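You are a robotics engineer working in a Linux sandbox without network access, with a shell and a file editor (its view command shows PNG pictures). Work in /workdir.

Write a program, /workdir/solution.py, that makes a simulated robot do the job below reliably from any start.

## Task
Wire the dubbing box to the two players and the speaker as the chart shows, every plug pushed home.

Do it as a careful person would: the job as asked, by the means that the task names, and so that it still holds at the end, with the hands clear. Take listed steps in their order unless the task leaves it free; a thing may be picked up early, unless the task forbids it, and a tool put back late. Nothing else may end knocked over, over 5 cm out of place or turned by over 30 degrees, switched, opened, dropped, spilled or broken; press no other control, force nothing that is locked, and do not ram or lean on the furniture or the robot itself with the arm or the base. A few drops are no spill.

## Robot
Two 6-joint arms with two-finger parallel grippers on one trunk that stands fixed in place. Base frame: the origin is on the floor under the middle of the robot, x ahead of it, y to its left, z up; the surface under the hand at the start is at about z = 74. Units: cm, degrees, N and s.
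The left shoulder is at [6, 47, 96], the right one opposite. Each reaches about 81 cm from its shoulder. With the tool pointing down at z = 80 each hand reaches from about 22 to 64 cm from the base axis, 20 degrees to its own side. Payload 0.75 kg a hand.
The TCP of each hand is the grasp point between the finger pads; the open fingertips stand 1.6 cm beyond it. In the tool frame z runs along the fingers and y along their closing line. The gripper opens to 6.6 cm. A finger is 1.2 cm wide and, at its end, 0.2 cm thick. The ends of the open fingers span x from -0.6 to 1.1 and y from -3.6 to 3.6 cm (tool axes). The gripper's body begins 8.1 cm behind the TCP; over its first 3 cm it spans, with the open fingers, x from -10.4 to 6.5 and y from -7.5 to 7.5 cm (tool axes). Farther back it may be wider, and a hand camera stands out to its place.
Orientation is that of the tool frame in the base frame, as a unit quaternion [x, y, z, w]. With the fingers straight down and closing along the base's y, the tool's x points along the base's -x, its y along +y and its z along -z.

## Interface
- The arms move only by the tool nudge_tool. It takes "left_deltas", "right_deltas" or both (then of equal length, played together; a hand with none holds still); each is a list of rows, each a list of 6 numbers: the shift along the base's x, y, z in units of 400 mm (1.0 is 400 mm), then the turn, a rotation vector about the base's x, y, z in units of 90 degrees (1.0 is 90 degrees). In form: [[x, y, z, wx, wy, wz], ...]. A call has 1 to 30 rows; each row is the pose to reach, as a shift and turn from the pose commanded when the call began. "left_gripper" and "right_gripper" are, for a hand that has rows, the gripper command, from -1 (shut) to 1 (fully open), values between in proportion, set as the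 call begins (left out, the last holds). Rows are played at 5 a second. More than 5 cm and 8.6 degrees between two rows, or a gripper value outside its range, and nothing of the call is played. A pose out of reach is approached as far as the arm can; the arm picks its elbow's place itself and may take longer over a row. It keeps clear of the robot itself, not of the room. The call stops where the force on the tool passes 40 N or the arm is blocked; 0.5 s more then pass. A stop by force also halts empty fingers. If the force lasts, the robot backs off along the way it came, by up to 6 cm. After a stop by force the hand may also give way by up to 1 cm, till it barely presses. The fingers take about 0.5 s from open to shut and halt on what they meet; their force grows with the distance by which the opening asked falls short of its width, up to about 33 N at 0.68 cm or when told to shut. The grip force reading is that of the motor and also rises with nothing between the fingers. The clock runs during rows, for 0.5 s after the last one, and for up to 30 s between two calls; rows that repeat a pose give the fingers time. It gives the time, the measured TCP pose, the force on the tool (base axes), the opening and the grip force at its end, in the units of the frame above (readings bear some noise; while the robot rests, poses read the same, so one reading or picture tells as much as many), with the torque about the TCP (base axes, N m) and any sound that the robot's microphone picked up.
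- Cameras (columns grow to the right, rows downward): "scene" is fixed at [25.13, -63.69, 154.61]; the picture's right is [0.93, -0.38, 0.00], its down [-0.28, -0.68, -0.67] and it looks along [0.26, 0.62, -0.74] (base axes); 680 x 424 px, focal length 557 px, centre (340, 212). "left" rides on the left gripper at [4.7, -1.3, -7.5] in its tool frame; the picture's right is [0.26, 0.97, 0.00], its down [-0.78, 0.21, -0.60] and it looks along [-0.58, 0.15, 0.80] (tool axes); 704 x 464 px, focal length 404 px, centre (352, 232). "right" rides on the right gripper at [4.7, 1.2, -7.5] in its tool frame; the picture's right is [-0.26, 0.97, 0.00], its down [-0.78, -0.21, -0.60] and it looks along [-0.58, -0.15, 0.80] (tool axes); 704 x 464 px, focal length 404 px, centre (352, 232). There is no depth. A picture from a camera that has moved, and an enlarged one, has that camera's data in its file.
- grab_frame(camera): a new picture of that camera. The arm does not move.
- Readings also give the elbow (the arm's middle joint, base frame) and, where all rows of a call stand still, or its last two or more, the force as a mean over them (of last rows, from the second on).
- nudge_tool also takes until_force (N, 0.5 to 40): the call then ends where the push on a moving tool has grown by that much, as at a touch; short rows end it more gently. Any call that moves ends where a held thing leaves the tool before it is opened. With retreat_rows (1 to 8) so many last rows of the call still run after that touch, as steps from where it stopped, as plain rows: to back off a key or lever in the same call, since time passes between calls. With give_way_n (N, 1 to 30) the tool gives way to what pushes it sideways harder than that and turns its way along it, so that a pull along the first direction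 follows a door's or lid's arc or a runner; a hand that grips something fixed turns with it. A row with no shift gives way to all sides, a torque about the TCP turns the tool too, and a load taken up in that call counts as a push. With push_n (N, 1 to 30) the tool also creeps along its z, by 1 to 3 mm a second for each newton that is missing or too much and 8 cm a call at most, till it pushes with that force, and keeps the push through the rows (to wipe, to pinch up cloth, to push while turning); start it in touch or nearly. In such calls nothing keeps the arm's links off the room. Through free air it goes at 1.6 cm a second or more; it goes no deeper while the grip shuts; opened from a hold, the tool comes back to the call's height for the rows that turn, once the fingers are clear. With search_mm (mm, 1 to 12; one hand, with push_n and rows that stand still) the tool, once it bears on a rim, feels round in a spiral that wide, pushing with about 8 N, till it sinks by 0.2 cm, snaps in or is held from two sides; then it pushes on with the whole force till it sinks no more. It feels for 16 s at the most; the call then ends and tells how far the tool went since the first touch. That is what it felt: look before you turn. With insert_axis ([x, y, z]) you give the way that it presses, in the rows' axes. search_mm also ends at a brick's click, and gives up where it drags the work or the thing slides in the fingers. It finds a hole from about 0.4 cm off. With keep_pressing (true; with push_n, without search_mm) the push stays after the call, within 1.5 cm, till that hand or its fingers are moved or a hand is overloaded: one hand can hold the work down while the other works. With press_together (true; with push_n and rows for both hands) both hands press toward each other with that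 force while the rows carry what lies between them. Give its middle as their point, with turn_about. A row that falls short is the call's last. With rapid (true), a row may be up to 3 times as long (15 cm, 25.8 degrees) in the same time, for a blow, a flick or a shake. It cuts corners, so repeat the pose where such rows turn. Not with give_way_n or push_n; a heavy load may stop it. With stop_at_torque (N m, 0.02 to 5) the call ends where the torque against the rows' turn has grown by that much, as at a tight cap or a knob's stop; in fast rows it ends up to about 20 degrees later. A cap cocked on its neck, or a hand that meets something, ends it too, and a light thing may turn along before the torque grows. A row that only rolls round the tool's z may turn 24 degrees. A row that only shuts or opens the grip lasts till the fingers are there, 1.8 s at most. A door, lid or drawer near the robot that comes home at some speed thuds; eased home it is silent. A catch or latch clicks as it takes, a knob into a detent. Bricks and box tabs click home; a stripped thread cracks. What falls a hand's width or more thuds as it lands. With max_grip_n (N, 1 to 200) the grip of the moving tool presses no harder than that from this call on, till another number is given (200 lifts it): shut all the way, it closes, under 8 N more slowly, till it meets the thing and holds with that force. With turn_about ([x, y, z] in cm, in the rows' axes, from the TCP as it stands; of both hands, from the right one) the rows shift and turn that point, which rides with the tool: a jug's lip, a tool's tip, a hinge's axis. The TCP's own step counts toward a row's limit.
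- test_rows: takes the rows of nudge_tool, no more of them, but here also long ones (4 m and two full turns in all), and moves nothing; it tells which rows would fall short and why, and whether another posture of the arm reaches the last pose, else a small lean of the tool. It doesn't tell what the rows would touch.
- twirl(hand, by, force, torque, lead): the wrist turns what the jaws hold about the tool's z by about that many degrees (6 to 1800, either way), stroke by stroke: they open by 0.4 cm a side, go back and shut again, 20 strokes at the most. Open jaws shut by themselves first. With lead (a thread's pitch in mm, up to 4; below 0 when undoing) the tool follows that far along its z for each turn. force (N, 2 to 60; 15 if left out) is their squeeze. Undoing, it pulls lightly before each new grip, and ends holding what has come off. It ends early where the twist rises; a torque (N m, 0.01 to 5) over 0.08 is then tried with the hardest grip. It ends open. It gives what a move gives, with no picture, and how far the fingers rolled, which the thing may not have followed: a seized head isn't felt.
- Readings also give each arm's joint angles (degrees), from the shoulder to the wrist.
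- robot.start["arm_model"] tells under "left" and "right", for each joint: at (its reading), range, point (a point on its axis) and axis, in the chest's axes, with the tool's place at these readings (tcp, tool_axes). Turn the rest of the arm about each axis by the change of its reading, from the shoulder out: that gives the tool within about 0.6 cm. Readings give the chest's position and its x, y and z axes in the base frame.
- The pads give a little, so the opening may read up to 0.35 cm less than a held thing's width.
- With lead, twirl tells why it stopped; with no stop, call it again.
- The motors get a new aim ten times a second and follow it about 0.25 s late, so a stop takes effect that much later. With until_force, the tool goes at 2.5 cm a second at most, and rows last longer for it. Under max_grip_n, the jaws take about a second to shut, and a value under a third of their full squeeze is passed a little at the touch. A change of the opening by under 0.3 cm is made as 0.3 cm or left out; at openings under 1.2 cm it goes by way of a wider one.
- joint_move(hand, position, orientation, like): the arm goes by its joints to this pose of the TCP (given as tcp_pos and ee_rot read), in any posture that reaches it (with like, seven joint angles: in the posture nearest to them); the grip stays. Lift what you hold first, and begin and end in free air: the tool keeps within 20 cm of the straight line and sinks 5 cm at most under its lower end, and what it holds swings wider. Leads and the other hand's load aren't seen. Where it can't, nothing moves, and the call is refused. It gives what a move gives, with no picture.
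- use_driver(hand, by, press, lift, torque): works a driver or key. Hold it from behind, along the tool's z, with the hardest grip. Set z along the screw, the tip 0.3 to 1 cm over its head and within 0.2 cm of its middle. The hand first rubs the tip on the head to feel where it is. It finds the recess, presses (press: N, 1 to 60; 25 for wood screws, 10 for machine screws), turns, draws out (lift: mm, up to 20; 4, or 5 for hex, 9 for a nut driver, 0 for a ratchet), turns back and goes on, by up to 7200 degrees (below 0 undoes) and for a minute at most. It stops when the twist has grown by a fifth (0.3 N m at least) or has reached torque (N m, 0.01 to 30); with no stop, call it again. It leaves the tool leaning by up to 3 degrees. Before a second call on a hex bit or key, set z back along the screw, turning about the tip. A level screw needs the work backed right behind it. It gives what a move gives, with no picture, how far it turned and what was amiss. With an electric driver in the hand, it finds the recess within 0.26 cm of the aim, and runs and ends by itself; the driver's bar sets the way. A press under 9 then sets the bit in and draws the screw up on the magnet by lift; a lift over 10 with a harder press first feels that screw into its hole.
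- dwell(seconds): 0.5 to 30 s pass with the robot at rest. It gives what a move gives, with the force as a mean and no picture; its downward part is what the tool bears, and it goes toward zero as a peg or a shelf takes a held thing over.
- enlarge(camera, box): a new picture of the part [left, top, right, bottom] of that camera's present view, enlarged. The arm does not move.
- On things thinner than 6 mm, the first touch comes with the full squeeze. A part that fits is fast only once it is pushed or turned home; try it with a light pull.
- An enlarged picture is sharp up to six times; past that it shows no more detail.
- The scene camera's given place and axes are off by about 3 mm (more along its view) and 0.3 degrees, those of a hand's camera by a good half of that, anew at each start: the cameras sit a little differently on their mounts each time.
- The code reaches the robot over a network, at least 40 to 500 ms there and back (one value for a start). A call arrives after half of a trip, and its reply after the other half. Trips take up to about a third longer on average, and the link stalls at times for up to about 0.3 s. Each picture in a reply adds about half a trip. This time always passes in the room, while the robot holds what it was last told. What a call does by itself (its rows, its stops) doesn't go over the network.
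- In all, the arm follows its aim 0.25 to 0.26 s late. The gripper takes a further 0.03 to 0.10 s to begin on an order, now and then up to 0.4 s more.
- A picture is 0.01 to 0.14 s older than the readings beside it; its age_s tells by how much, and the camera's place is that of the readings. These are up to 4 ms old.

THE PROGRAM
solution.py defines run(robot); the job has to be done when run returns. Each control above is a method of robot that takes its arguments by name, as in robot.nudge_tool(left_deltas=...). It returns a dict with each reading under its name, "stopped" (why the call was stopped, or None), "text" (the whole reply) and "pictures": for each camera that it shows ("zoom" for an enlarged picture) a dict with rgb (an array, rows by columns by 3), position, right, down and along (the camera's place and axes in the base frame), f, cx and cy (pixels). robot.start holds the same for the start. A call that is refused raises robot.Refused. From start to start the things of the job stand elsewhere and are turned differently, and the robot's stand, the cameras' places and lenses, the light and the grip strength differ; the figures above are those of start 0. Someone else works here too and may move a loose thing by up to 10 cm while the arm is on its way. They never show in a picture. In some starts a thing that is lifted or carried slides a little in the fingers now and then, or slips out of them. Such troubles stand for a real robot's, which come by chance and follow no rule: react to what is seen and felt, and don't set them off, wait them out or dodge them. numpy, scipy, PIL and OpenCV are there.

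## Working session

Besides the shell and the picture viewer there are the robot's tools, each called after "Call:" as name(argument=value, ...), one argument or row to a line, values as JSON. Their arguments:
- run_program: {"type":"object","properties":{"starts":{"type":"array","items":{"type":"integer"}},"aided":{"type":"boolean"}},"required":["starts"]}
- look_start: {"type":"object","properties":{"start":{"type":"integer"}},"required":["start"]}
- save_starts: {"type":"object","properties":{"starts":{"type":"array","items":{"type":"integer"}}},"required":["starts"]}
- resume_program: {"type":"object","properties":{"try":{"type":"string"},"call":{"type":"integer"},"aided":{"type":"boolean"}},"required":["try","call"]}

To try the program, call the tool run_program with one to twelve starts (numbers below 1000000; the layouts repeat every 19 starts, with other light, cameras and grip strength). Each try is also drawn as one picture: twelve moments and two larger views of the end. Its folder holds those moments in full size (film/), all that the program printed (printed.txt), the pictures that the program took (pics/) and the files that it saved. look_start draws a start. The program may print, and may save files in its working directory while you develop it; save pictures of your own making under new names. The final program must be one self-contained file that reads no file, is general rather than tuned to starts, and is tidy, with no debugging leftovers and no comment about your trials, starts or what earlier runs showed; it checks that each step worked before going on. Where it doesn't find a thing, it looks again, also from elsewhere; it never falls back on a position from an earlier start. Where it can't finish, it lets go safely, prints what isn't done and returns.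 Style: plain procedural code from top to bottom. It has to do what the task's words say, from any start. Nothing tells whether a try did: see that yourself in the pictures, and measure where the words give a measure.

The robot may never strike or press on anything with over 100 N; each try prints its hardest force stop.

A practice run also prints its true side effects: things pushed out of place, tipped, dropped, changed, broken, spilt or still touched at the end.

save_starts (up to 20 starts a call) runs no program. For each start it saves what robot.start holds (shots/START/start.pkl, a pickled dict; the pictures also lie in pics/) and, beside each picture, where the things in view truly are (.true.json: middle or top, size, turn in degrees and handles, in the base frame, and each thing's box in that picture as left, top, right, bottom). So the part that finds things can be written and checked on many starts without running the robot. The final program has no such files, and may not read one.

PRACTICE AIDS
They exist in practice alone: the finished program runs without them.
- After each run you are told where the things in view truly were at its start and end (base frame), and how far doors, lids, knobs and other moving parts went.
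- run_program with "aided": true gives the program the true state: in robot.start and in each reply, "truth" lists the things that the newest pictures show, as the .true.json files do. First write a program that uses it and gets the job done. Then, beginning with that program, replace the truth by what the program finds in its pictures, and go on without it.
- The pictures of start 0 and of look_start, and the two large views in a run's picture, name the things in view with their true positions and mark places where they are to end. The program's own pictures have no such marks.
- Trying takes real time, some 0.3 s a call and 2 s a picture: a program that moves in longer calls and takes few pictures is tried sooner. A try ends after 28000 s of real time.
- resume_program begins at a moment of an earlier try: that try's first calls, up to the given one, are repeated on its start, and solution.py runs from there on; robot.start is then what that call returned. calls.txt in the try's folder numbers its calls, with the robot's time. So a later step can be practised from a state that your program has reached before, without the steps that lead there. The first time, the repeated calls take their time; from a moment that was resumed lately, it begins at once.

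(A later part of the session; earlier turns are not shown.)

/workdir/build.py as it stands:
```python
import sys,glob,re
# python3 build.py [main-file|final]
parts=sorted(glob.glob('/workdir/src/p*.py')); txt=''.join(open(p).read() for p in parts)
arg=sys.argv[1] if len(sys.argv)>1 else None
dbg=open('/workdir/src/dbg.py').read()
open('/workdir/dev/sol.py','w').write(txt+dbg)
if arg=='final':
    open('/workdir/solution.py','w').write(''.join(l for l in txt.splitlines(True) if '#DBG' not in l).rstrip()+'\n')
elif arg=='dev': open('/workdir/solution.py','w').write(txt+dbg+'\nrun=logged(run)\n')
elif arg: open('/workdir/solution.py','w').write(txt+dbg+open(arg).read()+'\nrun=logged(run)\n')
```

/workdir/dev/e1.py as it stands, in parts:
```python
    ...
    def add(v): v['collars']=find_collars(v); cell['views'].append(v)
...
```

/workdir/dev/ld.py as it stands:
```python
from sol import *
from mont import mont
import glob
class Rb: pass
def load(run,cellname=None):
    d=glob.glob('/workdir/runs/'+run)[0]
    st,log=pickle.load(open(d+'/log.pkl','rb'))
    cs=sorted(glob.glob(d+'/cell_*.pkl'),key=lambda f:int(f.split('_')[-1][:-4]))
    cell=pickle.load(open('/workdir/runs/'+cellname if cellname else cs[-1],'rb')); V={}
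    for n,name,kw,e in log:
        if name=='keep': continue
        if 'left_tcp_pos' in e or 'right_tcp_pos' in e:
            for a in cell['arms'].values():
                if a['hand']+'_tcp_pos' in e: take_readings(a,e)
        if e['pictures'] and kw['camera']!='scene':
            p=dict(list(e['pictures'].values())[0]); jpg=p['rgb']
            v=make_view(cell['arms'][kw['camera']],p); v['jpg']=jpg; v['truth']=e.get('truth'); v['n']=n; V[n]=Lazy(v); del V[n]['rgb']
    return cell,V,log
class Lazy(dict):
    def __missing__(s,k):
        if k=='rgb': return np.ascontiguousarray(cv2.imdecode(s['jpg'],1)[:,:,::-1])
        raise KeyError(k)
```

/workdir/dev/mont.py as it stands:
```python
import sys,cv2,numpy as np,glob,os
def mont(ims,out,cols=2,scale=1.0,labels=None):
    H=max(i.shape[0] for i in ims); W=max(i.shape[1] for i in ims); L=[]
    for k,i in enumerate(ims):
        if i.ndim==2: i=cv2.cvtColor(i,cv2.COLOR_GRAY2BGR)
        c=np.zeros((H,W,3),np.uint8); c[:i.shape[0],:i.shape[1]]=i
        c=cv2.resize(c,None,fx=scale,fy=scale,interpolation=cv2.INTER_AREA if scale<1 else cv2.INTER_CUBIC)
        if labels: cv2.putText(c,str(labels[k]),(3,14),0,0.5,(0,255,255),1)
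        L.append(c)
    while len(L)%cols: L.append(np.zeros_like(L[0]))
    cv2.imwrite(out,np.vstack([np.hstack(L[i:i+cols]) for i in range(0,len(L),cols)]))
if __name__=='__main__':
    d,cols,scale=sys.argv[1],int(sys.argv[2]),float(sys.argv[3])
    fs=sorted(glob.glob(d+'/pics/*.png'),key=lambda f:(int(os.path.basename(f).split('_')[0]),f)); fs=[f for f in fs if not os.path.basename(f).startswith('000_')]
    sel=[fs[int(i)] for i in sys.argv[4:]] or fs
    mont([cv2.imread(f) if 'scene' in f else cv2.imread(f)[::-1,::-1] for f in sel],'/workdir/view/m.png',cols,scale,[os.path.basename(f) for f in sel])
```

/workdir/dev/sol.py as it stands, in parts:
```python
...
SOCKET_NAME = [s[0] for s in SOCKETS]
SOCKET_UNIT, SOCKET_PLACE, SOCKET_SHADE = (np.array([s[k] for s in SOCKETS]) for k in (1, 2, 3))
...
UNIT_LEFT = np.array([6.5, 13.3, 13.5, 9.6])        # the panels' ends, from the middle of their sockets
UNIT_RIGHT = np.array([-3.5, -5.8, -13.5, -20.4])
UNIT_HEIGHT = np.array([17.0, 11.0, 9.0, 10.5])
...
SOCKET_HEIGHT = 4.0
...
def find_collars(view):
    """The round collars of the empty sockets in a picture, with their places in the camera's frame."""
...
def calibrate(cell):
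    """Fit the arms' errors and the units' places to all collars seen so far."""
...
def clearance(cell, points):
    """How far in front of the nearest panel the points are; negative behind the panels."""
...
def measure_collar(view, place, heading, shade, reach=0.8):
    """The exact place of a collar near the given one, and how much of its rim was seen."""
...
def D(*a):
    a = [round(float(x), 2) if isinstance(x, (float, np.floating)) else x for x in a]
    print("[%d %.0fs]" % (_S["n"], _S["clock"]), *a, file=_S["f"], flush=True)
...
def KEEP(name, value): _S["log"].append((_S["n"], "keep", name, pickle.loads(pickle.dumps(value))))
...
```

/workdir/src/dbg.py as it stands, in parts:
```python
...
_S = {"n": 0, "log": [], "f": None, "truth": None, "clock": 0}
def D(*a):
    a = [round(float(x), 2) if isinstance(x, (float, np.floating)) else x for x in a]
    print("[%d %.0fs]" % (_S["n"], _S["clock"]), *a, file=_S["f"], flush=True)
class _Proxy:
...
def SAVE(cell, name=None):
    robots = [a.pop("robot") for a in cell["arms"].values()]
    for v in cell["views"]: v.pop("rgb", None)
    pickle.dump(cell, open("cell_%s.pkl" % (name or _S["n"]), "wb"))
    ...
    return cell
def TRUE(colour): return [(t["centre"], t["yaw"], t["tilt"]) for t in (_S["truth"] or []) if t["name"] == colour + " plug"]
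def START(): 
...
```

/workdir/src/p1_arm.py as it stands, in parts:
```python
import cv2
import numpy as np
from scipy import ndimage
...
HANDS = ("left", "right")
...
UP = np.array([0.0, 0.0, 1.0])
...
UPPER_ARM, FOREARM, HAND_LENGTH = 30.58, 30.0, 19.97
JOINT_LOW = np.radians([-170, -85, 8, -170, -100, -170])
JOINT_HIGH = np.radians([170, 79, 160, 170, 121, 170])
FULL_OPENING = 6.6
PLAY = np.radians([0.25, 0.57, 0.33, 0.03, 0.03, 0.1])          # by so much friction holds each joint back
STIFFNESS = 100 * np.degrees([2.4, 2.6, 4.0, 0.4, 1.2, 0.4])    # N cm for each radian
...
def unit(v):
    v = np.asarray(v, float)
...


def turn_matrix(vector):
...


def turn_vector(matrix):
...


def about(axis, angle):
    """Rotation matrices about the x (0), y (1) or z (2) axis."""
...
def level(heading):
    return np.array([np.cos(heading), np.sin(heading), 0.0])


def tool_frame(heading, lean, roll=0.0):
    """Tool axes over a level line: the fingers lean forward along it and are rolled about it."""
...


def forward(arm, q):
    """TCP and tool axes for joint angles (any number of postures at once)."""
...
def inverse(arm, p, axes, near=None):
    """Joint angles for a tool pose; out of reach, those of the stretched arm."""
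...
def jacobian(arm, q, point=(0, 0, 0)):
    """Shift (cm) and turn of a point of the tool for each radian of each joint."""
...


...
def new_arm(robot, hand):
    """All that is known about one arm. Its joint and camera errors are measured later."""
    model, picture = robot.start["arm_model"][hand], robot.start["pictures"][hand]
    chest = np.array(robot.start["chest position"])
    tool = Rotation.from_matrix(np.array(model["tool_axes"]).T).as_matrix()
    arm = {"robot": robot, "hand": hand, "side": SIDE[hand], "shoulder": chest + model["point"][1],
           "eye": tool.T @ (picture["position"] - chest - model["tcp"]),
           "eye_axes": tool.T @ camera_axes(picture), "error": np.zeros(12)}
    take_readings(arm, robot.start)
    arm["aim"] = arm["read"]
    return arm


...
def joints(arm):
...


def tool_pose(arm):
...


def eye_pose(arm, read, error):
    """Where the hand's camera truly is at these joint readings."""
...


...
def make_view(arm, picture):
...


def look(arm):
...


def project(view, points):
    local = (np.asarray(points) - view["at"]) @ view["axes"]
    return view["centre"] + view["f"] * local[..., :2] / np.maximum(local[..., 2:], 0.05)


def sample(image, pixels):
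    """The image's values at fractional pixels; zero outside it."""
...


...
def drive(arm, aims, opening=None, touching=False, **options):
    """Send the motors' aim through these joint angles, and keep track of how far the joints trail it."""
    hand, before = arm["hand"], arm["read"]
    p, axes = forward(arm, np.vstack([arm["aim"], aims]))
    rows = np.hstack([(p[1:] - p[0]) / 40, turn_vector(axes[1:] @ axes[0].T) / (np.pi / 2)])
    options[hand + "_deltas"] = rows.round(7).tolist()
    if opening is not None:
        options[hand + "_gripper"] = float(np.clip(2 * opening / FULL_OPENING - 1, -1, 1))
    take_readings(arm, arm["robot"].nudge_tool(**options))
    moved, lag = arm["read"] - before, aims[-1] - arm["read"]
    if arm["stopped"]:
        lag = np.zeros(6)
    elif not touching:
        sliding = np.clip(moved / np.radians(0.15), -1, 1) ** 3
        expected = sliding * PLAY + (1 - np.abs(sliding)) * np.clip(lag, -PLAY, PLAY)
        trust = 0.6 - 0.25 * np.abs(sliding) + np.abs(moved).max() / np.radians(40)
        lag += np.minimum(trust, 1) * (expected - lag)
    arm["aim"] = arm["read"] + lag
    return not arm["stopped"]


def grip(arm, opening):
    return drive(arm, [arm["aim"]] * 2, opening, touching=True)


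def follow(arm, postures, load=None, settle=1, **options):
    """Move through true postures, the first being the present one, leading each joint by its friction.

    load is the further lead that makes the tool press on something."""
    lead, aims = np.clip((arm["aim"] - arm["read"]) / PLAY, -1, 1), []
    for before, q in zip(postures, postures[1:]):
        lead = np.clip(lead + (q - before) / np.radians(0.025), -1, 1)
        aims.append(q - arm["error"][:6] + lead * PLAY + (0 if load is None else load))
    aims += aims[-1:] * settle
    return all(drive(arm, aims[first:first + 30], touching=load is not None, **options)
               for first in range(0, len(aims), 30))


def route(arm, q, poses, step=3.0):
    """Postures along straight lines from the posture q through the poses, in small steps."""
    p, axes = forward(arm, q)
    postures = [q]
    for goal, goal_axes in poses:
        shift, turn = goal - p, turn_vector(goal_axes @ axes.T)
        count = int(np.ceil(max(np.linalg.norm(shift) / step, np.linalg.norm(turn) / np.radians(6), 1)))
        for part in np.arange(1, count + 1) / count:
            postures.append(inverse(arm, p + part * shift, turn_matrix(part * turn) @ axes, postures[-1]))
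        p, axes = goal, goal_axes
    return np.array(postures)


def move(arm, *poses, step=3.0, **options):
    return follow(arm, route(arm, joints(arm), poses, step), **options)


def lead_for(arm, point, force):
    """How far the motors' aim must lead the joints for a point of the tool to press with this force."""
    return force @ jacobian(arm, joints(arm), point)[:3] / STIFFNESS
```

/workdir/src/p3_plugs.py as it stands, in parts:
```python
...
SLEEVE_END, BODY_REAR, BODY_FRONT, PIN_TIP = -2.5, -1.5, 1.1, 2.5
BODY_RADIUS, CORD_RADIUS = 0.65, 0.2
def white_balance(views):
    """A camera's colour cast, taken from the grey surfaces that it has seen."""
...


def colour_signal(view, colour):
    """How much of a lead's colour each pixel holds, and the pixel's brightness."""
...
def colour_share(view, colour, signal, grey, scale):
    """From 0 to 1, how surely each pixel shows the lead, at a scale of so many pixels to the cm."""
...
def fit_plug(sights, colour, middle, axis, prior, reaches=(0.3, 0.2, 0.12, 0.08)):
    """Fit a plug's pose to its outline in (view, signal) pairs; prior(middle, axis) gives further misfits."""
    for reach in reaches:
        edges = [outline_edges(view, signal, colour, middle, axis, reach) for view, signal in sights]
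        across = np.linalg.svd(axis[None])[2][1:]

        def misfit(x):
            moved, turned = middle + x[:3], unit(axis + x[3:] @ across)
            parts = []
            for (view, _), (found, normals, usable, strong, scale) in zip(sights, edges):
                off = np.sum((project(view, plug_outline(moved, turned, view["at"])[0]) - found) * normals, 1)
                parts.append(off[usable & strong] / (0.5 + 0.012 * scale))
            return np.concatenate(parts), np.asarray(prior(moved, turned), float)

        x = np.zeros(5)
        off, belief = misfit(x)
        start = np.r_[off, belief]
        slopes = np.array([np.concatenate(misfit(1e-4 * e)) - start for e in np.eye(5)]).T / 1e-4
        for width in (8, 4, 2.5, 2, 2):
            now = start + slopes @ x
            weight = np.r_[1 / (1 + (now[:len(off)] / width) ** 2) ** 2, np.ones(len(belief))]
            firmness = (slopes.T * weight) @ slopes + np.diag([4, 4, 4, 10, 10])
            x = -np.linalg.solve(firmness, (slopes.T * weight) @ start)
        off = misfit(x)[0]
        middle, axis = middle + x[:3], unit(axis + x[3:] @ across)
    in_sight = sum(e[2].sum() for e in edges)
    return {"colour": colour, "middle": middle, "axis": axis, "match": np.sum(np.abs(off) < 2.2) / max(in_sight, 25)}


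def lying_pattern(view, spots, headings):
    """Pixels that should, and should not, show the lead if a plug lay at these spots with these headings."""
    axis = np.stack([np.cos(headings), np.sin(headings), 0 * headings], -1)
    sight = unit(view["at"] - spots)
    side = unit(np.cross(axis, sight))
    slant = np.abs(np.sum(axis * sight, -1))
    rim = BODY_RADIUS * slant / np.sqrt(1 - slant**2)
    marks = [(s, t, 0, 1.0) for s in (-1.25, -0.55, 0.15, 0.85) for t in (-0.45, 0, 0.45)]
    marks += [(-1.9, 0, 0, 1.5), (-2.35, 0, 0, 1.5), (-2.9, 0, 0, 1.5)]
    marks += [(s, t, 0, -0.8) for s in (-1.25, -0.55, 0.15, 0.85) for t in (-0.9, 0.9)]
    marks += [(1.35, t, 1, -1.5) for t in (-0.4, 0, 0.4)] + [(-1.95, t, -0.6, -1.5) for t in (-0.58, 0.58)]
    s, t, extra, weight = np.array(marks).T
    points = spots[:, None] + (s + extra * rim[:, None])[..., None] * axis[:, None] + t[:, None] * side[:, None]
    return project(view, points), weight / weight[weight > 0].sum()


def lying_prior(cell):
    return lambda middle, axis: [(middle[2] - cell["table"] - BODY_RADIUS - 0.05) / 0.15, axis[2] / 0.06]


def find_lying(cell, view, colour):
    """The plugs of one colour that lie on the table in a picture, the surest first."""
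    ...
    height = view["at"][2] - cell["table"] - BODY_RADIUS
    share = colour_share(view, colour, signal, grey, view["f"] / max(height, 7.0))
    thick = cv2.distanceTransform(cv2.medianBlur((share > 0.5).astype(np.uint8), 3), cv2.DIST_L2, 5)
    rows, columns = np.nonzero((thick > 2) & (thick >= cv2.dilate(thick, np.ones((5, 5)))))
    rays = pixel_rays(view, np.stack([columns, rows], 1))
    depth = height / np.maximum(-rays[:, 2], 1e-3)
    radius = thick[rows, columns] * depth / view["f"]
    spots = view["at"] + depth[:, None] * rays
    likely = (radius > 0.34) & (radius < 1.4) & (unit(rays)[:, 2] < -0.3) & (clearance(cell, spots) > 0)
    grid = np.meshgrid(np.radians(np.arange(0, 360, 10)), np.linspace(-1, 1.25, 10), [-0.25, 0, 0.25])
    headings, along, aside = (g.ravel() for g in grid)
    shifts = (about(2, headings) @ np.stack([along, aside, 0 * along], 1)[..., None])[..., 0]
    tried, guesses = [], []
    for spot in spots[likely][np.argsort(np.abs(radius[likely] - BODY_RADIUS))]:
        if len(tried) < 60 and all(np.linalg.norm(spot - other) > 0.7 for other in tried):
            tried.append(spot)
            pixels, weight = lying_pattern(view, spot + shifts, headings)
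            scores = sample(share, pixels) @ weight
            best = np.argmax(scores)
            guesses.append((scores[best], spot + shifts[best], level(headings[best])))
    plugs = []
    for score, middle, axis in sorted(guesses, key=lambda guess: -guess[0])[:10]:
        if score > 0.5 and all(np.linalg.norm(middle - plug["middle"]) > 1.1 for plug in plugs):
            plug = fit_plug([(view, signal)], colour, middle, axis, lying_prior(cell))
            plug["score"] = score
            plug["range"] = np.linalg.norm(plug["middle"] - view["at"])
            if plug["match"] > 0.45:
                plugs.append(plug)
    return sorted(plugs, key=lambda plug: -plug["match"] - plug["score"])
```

View /workdir/view/m.png

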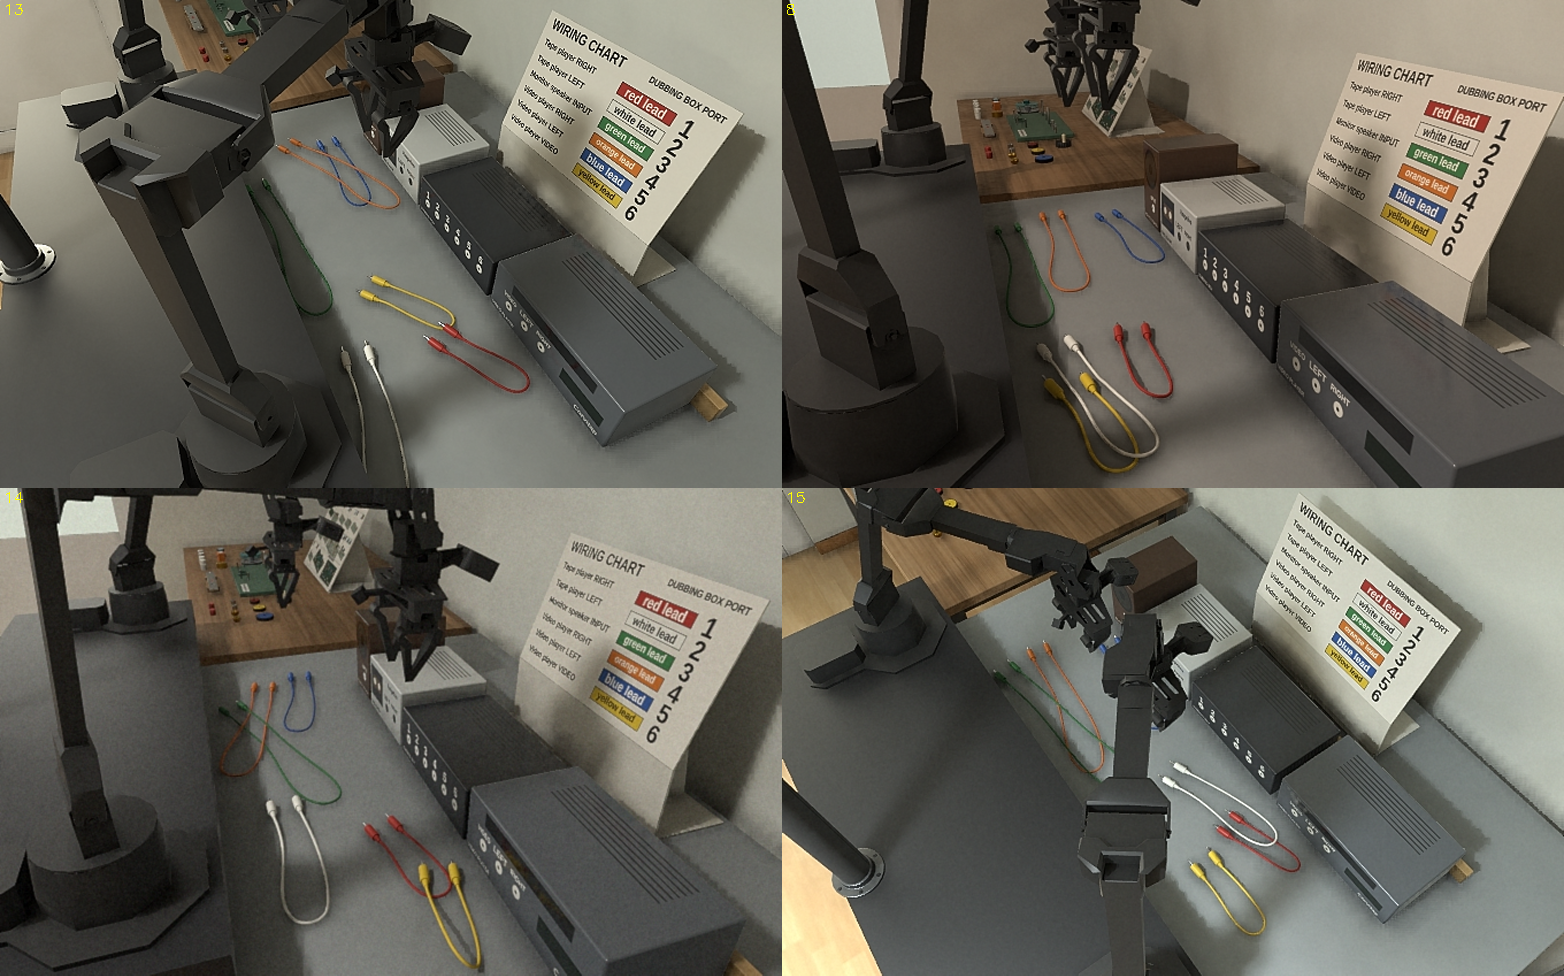

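View /workdir/runs/010_start1/film.png

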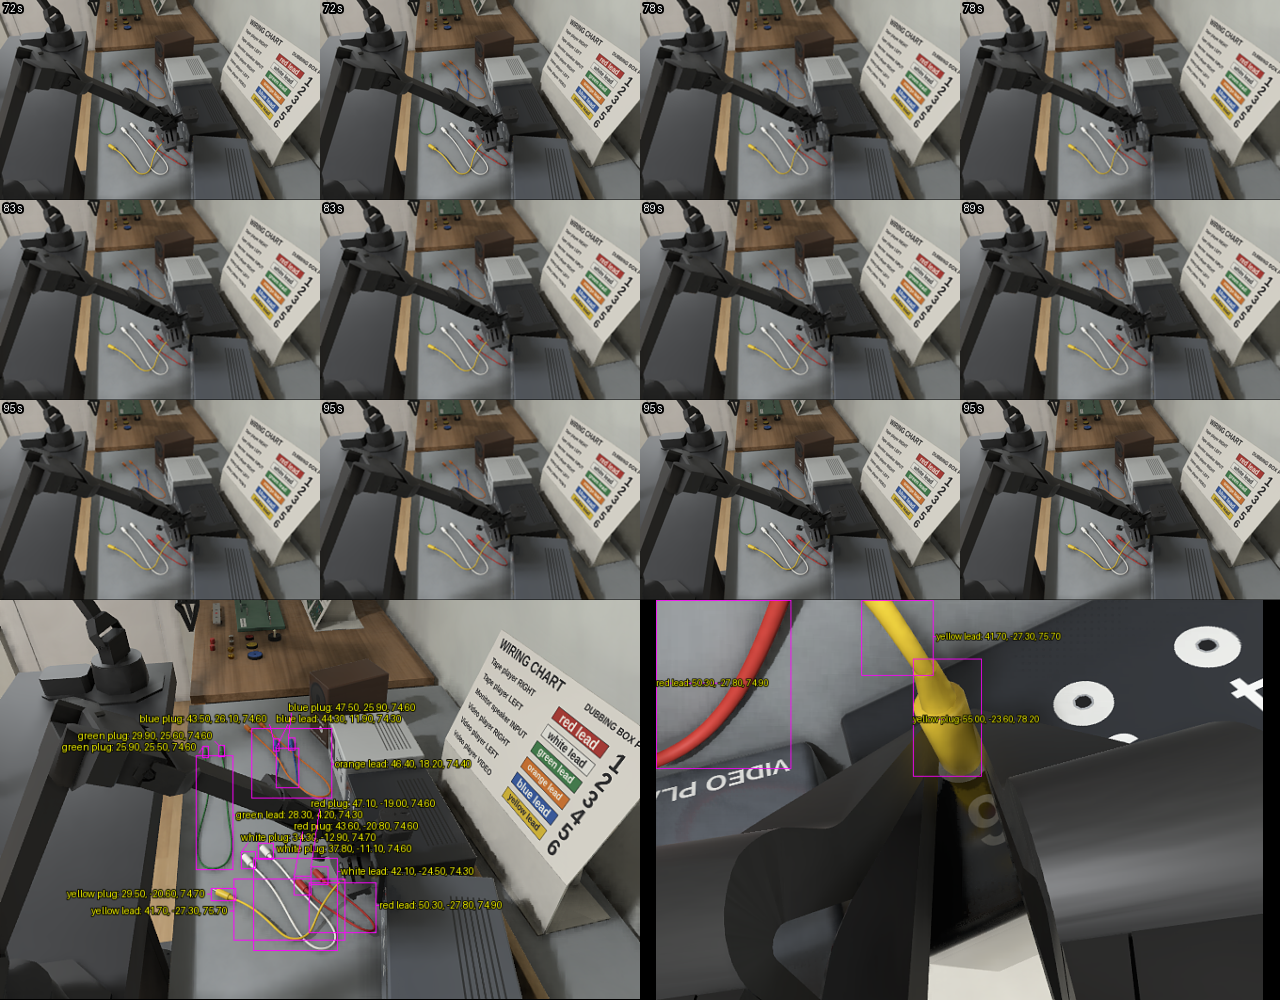

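```bash
cd /workdir && cat > dev/e2.py <<'EOF'
R_=np.radians
def run(robot):
    arm=new_arm(robot,'left')
    def txt(t): return [l for l in t.split('\n') if not l.startswith(('left_','right_','chest','clock'))]
    for y,z,hd,le,op in [(20,82,90,0,2.2),(20,76.5,90,25,2.2),(20,76.2,90,0,2.2),(20,78,0,25,2.2),(42,78,90,0,2.2)]:
        move(arm,(np.array([32,y,z+5.]),tool_frame(R_(hd),R_(le))),opening=op)
        move(arm,(np.array([31,y,z]),tool_frame(R_(hd),R_(le))))
        r=robot.test_rows(left_deltas=[[-k*.5/40,0,0,0,0,0] for k in range(1,31)])
        D(y,z,hd,le,tool_pose(arm)[0],forward(arm,arm['aim'])[0],txt(r['text']))
    move(arm,(np.array([31,20,95.]),tool_frame(0,0)),(np.array([14,15,91.]),tool_frame(0,0)))
    r=robot.test_rows(left_deltas=[[0,0,-k*.3/40,0,0,0] for k in range(1,31)]); D(tool_pose(arm)[0],forward(arm,arm['aim'])[0],txt(r['text']))
    move(arm,(np.array([38,25,95.]),tool_frame(R_(-90),0)),(np.array([36,25,82.]),tool_frame(R_(-150),R_(25))),opening=6.6); look(arm); KEEP('q',arm['read'])
EOF
python3 build.py dev/e2.py
```

```text
(no output)
```

Call:
run_program(
  starts=[13],
  aided=true,
)

```text
start 13: the program ran to its end; ended at 37 s after 19 calls; force stops 0; side effects: none; picture: runs/011_start13/film.png
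truly, at the start (base frame, cm): green lead middle [22.2, -5.2, 74.3]; green plug middle [19.1, 16.0, 74.6], turned 5.0 degrees; green plug middle [23.1, 16.2, 74.6], turned 4.0 degrees; white lead middle [22.7, -47.8, 74.3]; white plug middle [22.9, -33.9, 74.6], turned -7.0 degrees; white plug middle [26.8, -34.4, 74.6], turned -8.0 degrees; red lead middle [43.9, -44.9, 74.3]; red plug middle [37.4, -37.5, 74.8], turned 36.0 degrees; red plug middle [41.0, -36.1, 74.9], turned 34.0 degrees; yellow lead middle [38.7, -29.5, 74.4]; yellow plug middle [31.3, -23.0, 74.6], turned 36.0 degrees; yellow plug middle [34.5, -20.7, 74.6], turned 36.0 degrees; blue lead middle [41.1, 11.9, 74.3]; blue plug middle [39.4, 26.0, 74.6], turned 0.0 degrees; blue plug middle [43.4, 26.0, 74.6], turned 0.0 degrees; orange lead middle [40.8, 11.9, 74.5]
truly, at the end (base frame, cm): green lead middle [22.2, -5.2, 74.3]; green plug middle [19.1, 16.0, 74.6], turned 5.0 degrees; green plug middle [23.1, 16.2, 74.6], turned 4.0 degrees; white lead middle [22.7, -47.8, 74.3]; white plug middle [22.9, -33.9, 74.6], turned -7.0 degrees; white plug middle [26.8, -34.4, 74.6], turned -8.0 degrees; red lead middle [43.9, -44.9, 74.3]; red plug middle [37.4, -37.5, 74.8], turned 36.0 degrees; red plug middle [41.0, -36.1, 74.9], turned 34.0 degrees; yellow lead middle [38.7, -29.5, 74.4]; yellow plug middle [31.3, -23.0, 74.6], turned 36.0 degrees; yellow plug middle [34.5, -20.7, 74.6], turned 36.0 degrees; blue lead middle [41.1, 11.9, 74.3]; blue plug middle [39.4, 26.0, 74.6], turned 0.0 degrees; blue plug middle [43.4, 26.0, 74.6], turned 0.0 degrees; orange lead middle [40.8, 11.9, 74.5]
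```

```bash
cd /workdir && r=$(ls -d runs/* | tail -1); cut -c1-900 $r/dbg.txt; python3 dev/mont.py $r 1 1.3
```

```text
[3 6s] 20 82 90 0 [30.82 20.34 81.3 ] [30.51 20.37 81.08] ["left hand would fall short: row 22, 23, 24, 25, 26, 27, 28, 29, 30 (row 22: the arm would meet the robot's body; short by 0.8 cm and 0.0 degrees; no clear posture reaches the last pose from here)"]
[6 9s] 20 76.5 90 25 [30.97 20.15 76.6 ] [30.64 20.31 76.11] ["left hand would fall short: row 12, 13, 14, 15, 16, 17, 18, 19, 20, 21, 22, 23, 24, 25, 26, 27, 28, 29, 30 (row 12: the arm would meet the robot's body; short by 0.4 cm and 0.0 degrees; no clear posture reaches the last pose from here)"]
[9 13s] 20 76.2 90 0 [31.21 20.06 76.43] [30.7  20.24 75.86] ["left hand would fall short: row 20, 21, 22, 23, 24, 25, 26, 27, 28, 29, 30 (row 20: the arm would meet the robot's body; short by 0.6 cm and 0.0 degrees; no clear posture reaches the last pose from here)"]
[12 19s] 20 78 0 25 [31.   20.1  78.18] [30.66 20.33 77.68] ["left hand would fall short: row 9, 10, 11, 12, 13, 14, 15, 16, 17, 18, 19, 20, 21, 22, 23, 24, 25, 26, 27, 28, 29, 30 (row 9: the arm would meet the robot's body; short by 0.8 cm and 0.0 degrees; no clear posture reaches the last pose from here)"]
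[15 24s] 42 78 90 0 [31.52 41.82 78.23] [30.94 42.07 77.82] ["left hand would fall short: row 15, 16, 17, 18, 19, 20, 21, 22, 23, 24, 25, 26, 27, 28, 29, 30 (row 15: the arm would meet the robot's body; short by 0.6 cm and 0.0 degrees; no clear posture reaches the last pose from here)"]
[17 30s] [14.33 15.35 90.67] [14.25 15.08 91.15] ["left hand would fall short: row 20, 21, 22, 23, 24, 25, 26, 27, 28, 29, 30 (row 20: the arm would meet the robot's body; short by 0.4 cm and 0.0 degrees; no clear posture reaches the last pose from here)"]
```

View /workdir/view/m.png

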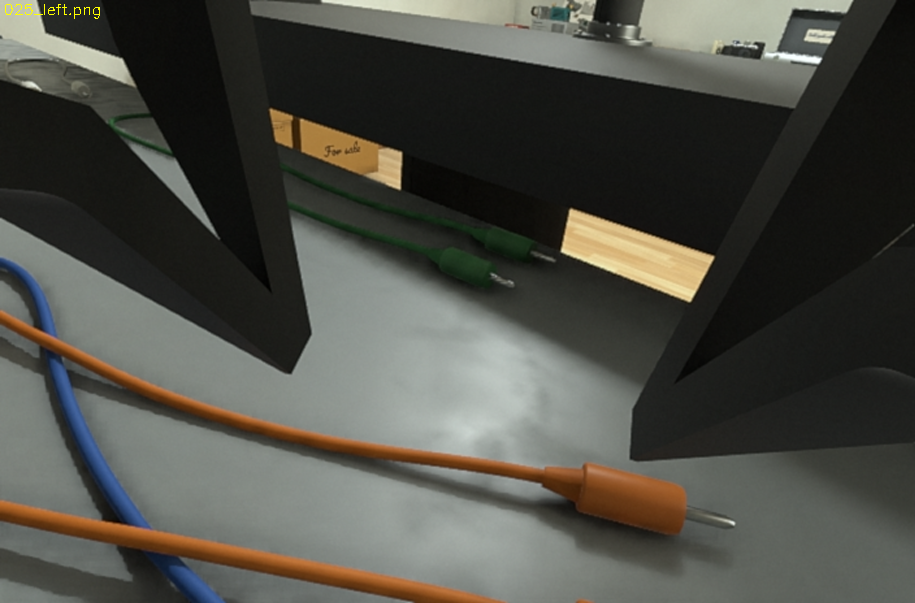

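```bash
cd /workdir && df -h . | tail -1 && python3 - <<'EOF'
s=open('/workdir/src/p1_arm.py').read()
s=s.replace('''JOINT_LOW = np.radians([-170, -85, 8, -170, -100, -170])
JOINT_HIGH = np.radians([170, 79, 160, 170, 121, 170])''','''JOINT_LOW = np.radians([-120, -80, 29, -125, 14, -168])
JOINT_HIGH = np.radians([120, 79, 155, 125, 117, 168])''')
s=s.replace("import cv2\n","from itertools import product\n\nimport cv2\n")
s=s.replace('''"error": np.zeros(12)}''','''"error": np.zeros(12),
           "f": picture["f"], "size": np.array(picture["rgb"].shape[1::-1]),
           "load": np.zeros(6), "held": None, "parked": False}''')
s=s.replace('''def project(view, points):''','''def look_enlarged(arm, spot, times):
    """An enlarged picture of what lies round a spot."""
    at, axes = eye_pose(arm, arm["read"], arm["error"])
    half = arm["size"] / (2 * times)
    pixel = project({"at": at, "axes": axes, "f": arm["f"], "centre": arm["size"] / 2}, spot)
    pixel = np.clip(pixel, half, arm["size"] - half)
    box = [int(round(edge)) for edge in np.r_[pixel - half, pixel + half]]
    return make_view(arm, arm["robot"].enlarge(camera=arm["hand"], box=box)["pictures"]["zoom"])


def project(view, points):''')
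i=s.index('def grip(arm')
s=s[:i]+'''def grip(arm, opening):
    return drive(arm, [arm["aim"]] * 2, opening, touching=True)


def follow(arm, postures, load=None, **options):
    """Move through true postures, the first being the present one, leading each joint by its friction.

    load is the further lead that makes the tool press on something; it changes evenly along the way."""
    lead = np.clip((arm["aim"] - arm["load"] - arm["read"]) / PLAY, -1, 1)
    loads = np.linspace(arm["load"], np.zeros(6) if load is None else load, len(postures))
    aims = [arm["aim"]]
    for before, q, pressing in zip(postures, postures[1:], loads[1:]):
        lead = np.clip(lead + (q - before) / np.radians(0.025), -1, 1)
        aim = q - arm["error"][:6] + lead * PLAY + pressing
        p, axes = forward(arm, np.array([aims[-1], aim]))
        length = max(np.linalg.norm(p[1] - p[0]) / 4.7, np.linalg.norm(turn_vector(axes[1] @ axes[0].T)) / 0.14)
        aims += list(np.linspace(aims[-1], aim, int(length) + 2)[1:])
    aims, arm["load"] = aims[1:] + aims[-1:], loads[-1]
    return all(drive(arm, aims[first:first + 30], touching=load is not None or first + 30 < len(aims), **options)
               for first in range(0, len(aims), 30))


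def move(arm, *poses, step=2.0, **options):
    """Move the tool along straight lines through the poses."""
    postures = [joints(arm)]
    p, axes = tool_pose(arm)
    for goal, goal_axes in poses:
        shift, turn = goal - p, turn_vector(goal_axes @ axes.T)
        count = int(max(np.linalg.norm(shift) / step, np.linalg.norm(turn) / np.radians(6))) + 1
        for part in np.arange(1, count + 1) / count:
            postures.append(inverse(arm, p + part * shift, turn_matrix(part * turn) @ axes, postures[-1]))
        p, axes = goal, goal_axes
    return follow(arm, postures, **options)


def shift_tool(arm, shift, **options):
    p, axes = tool_pose(arm)
    return move(arm, (p + shift, axes), **options)


def lead_for(arm, point, force):
    """How far the motors' aim must lead the joints for a point of the tool to press with this force."""
    return force @ jacobian(arm, joints(arm), point)[:3] / STIFFNESS
'''
s=s.replace('''    if arm["stopped"]:
        lag = np.zeros(6)
''','''    notes = [l for l in arm["told"].split("\\n") if not l.startswith(("left", "right", "chest", "clock", "stops so"))]  #DBG
    if notes: D("   !!", hand, notes, tool_pose(arm)[0])  #DBG
    if arm["stopped"]:
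        lag = arm["load"] = np.zeros(6)
''')
open('/workdir/src/p1_arm.py','w').write(s)

s=open('/workdir/src/p3_plugs.py').read()
i=s.index('    plugs = []\n    for score')
s=s[:i]+'''    plugs = []
    for score, middle, axis in sorted(guesses, key=lambda guess: -guess[0])[:10]:
        if score > 0.5 and all(np.linalg.norm(middle - plug["guess"]) > 1.1 for plug in plugs):
            plug = dict(fit_lying(cell, [(view, signal)], colour, middle, axis), guess=middle)
            plug["sureness"] = (plug["match"] + score) / 2
            if plug["sureness"] > 0.6 and all(np.linalg.norm(plug["middle"] - p["middle"]) > 1.1 for p in plugs):
                plugs.append(plug)
    return sorted(plugs, key=lambda plug: -plug["sureness"])


def lead_mask(view, scale):
    """Where a picture shows any of the leads."""
    signal, grey = colour_signal(view, "white")
    return np.maximum(colour_share(view, "white", signal, grey, scale), (grey - signal) / (grey + 12) > 0.3)


def clutter(view, mask, spot, axis, near):
    """How much of the places where the fingertips would come down beside a spot is taken by leads."""
    along, aside = np.meshgrid(np.linspace(-0.5, 0.5, 7), np.outer([1, -1], near + np.linspace(0, 0.5, 4)))
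    points = spot + along[..., None] * axis + aside[..., None] * unit(np.cross(axis, view["at"] - spot))
    return sample(mask, project(view, points)).mean()


def trace_cord(cell, view, plug):
    """Points along a lying plug's cord, a centimetre apart, as far as the picture shows it."""
    signal, grey = colour_signal(view, plug["colour"])
    share = colour_share(view, plug["colour"], signal, grey, view["f"] / (view["at"][2] - cell["table"]))
    share = cv2.GaussianBlur(share, (0, 0), 1.5)
    kinks, bends = (g.ravel() for g in np.meshgrid(np.linspace(-0.45, 0.45, 19), np.linspace(-0.35, 0.35, 11)))
    turns = kinks[:, None] + bends[:, None] * np.arange(14) / 4
    heading = bearing(-plug["axis"])
    points = [np.r_[(plug["middle"] + SLEEVE_END * plug["axis"])[:2], cell["table"] + CORD_RADIUS + 0.1]]
    while len(points) < 45:
        arcs = points[-1] + np.cumsum(level(heading + turns), 1) / 4
        scores = sample(share, project(view, arcs)).mean(1) - 0.3 * np.abs(kinks) - 0.3 * np.abs(bends)
        best = np.argmax(scores)
        if scores[best] < 0.25:
            break
        points.append(arcs[best, 3])
        heading += turns[best, 3]
    return np.array(points)


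def measure_held(arm):
    """Look at the plug in the fingers and note how it sits there. False if it is not there."""
    held = arm["held"]
    p, axes = tool_pose(arm)
    view = look_enlarged(arm, p + axes @ held["middle"], 1.7)
    p, axes = view["tool"]
    sights = [(view, colour_signal(view, held["colour"])[0])]

    def prior(middle, axis):
        return np.r_[((middle - p) @ axes - held["middle"] * [1, 0, 1]) / [0.6, 0.2, 0.4],
                     (axis @ axes - held["axis"] * [1, 0, 1]) / [0.25, 0.02, 0.25]]

    best = {"match": 0}
    for slide, tilt in product((0, 0.6, -0.6), (0, 0.25, -0.25)):
        if best["match"] < 0.9:
            plug = fit_plug(sights, held["colour"], p + axes @ (held["middle"] + slide * held["axis"]),
                            axes @ about(1, tilt) @ held["axis"], prior, (0.4, 0.3, 0.2, 0.12, 0.08, 0.06))
            best = max(plug, best, key=lambda fit: fit["match"])
    arm["held"] = dict(held, middle=(best["middle"] - p) @ axes, axis=best["axis"] @ axes)
    D("  held", arm["held"]["middle"], "lean", np.degrees(lean_of(arm["held"])), "skew", arm["held"]["axis"][1], "match", best["match"], "open", arm["opening"])  #DBG
    return best["match"] > 0.6
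'''
s=s.replace('''def lying_prior(cell):
    return lambda middle, axis: [(middle[2] - cell["table"] - BODY_RADIUS - 0.05) / 0.15, axis[2] / 0.06]
''','''def fit_lying(cell, sights, colour, middle, axis):
    """Fit a plug that lies flat on the table or, where that fits badly, one that is propped up."""
    height = cell["table"] + BODY_RADIUS
    flat = fit_plug(sights, colour, middle, axis, lambda m, a: [(m[2] - height) / 0.2, a[2] / 0.06])
    if flat["match"] > 0.85:
        return flat
    propped = fit_plug(sights, colour, flat["middle"], flat["axis"], lambda m, a: [m[2] - height - 0.5, a[2] / 0.3])
    return propped if propped["match"] > flat["match"] + 0.1 and propped["middle"][2] > height else flat
''')
s=s.replace('''    return {"colour": colour, "middle": middle, "axis": axis, "match": np.sum(np.abs(off) < 2.2) / max(in_sight, 25)}''',
'''    return {"colour": colour, "middle": middle, "axis": axis, "sights": sights,
            "match": np.sum(np.abs(off) < 2.2) / max(in_sight, 25)}''')
s=s.replace('''    axis = np.stack([np.cos(headings), np.sin(headings), 0 * headings], -1)
''','''    axis = level(headings)
''')
s=s.replace("(unit(rays)[:, 2] < -0.3)","(unit(rays)[:, 2] < -0.5)")
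open('/workdir/src/p3_plugs.py','w').write(s)
s=open('/workdir/src/p1_arm.py').read()
s=s.replace('''    return np.array([np.cos(heading), np.sin(heading), 0.0])
''','''    return np.stack([np.cos(heading), np.sin(heading), np.zeros_like(heading)], -1)


def bearing(direction):
    return np.arctan2(direction[1], direction[0])
''')
open('/workdir/src/p1_arm.py','w').write(s)
EOF
cat > src/p4_room.py <<'EOF'


# ---------------------------------------------------------------- finding room to move

# The hand's outline: parts made of rectangular sections (z, least x, most x, half width) in the tool frame.
FINGERS = np.array([[1.6, -0.3, 0.8, 0.25], [0, -0.9, 1.4, 1.1], [-3, -2.1, 2.5, 2.4], [-5.3, -2.8, 3.1, 2.9]])
HAND_PARTS = [[[-7.3, -2.5, 3.2, 7.6], [-9.8, -2.5, 3.2, 7.6]],
              [[-6.6, 4.0, 5.6, 2.6], [-9.0, 4.0, 6.5, 2.6]],
              [[-9.2, -10.4, -10.0, 2.3], [-10.7, -11.1, -6.4, 2.3], [-11.6, -11.5, 2.5, 2.5], [-13.4, -8.0, 3.0, 3.0]],
              [[-15.0, -3.8, 3.8, 3.8], [-23.0, -3.8, 3.8, 3.8]]]
PLATFORM_FRONT, PLATFORM_TOP = 17.3, 83.6           # the slab on which the arms stand
GRIP_POINT = np.array([0.25, 0.0, 1.1])             # where a plug's axis passes between the fingertips
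CRUISE_HEIGHT = 8.0


def hand_points(opening):
    points = []
    for part in [FINGERS + [0, 0, 0, opening / 2]] + HAND_PARTS:
        for first, last in zip(part, part[1:]):
            for z, low, high, half in np.linspace(first, last, 4):
                for y in np.linspace(-half, half, int(half) + 2):
                    points += [(low, y, z), (high, y, z)]
                points += [((low + high) / 2, half, z), ((low + high) / 2, -half, z)]
    return np.array(points)


def outside(*gaps):
    """Distance from a block, given the distances from its faces; negative inside it."""
    gaps = np.array(np.broadcast_arrays(*gaps))
    return np.linalg.norm(np.maximum(gaps, 0), axis=0) + np.minimum(gaps.max(0), 0)


def room_from_robot(arm, points):
    out = np.linalg.norm(points[..., :2] - arm["shoulder"][:2], axis=-1)
    above = points[..., 2] - PLATFORM_TOP
    return np.min([outside(points[..., 0] - PLATFORM_FRONT, above), outside(out - 11, above - 4), out - 8.5], 0)


def room_from_units(cell, points):
    """Distance of points from the units and from the plugs that sit in them."""
    gaps = []
    for owner, (x, y, heading) in enumerate(cell["units"]):
        into, along, up = np.moveaxis((points - [x, y, cell["table"]]) @ about(2, heading), -1, 0)
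        beside = np.maximum(along - UNIT_LEFT[owner], UNIT_RIGHT[owner] - along)
        gaps.append(outside(-into, beside, up - UNIT_HEIGHT[owner]))
        for k in cell["plugged"]:
            if SOCKET_UNIT[k] == owner:
                gaps.append(outside(-into - 3.5, np.hypot(along - SOCKET_PLACE[k], up - SOCKET_HEIGHT) - 0.55))
    return np.min(gaps, 0)


def room(cell, arm, postures, points):
    """The least distance of these points of the tool from anything solid, for each posture."""
    true, read = (p[..., None, :] + points @ np.swapaxes(axes, -1, -2)
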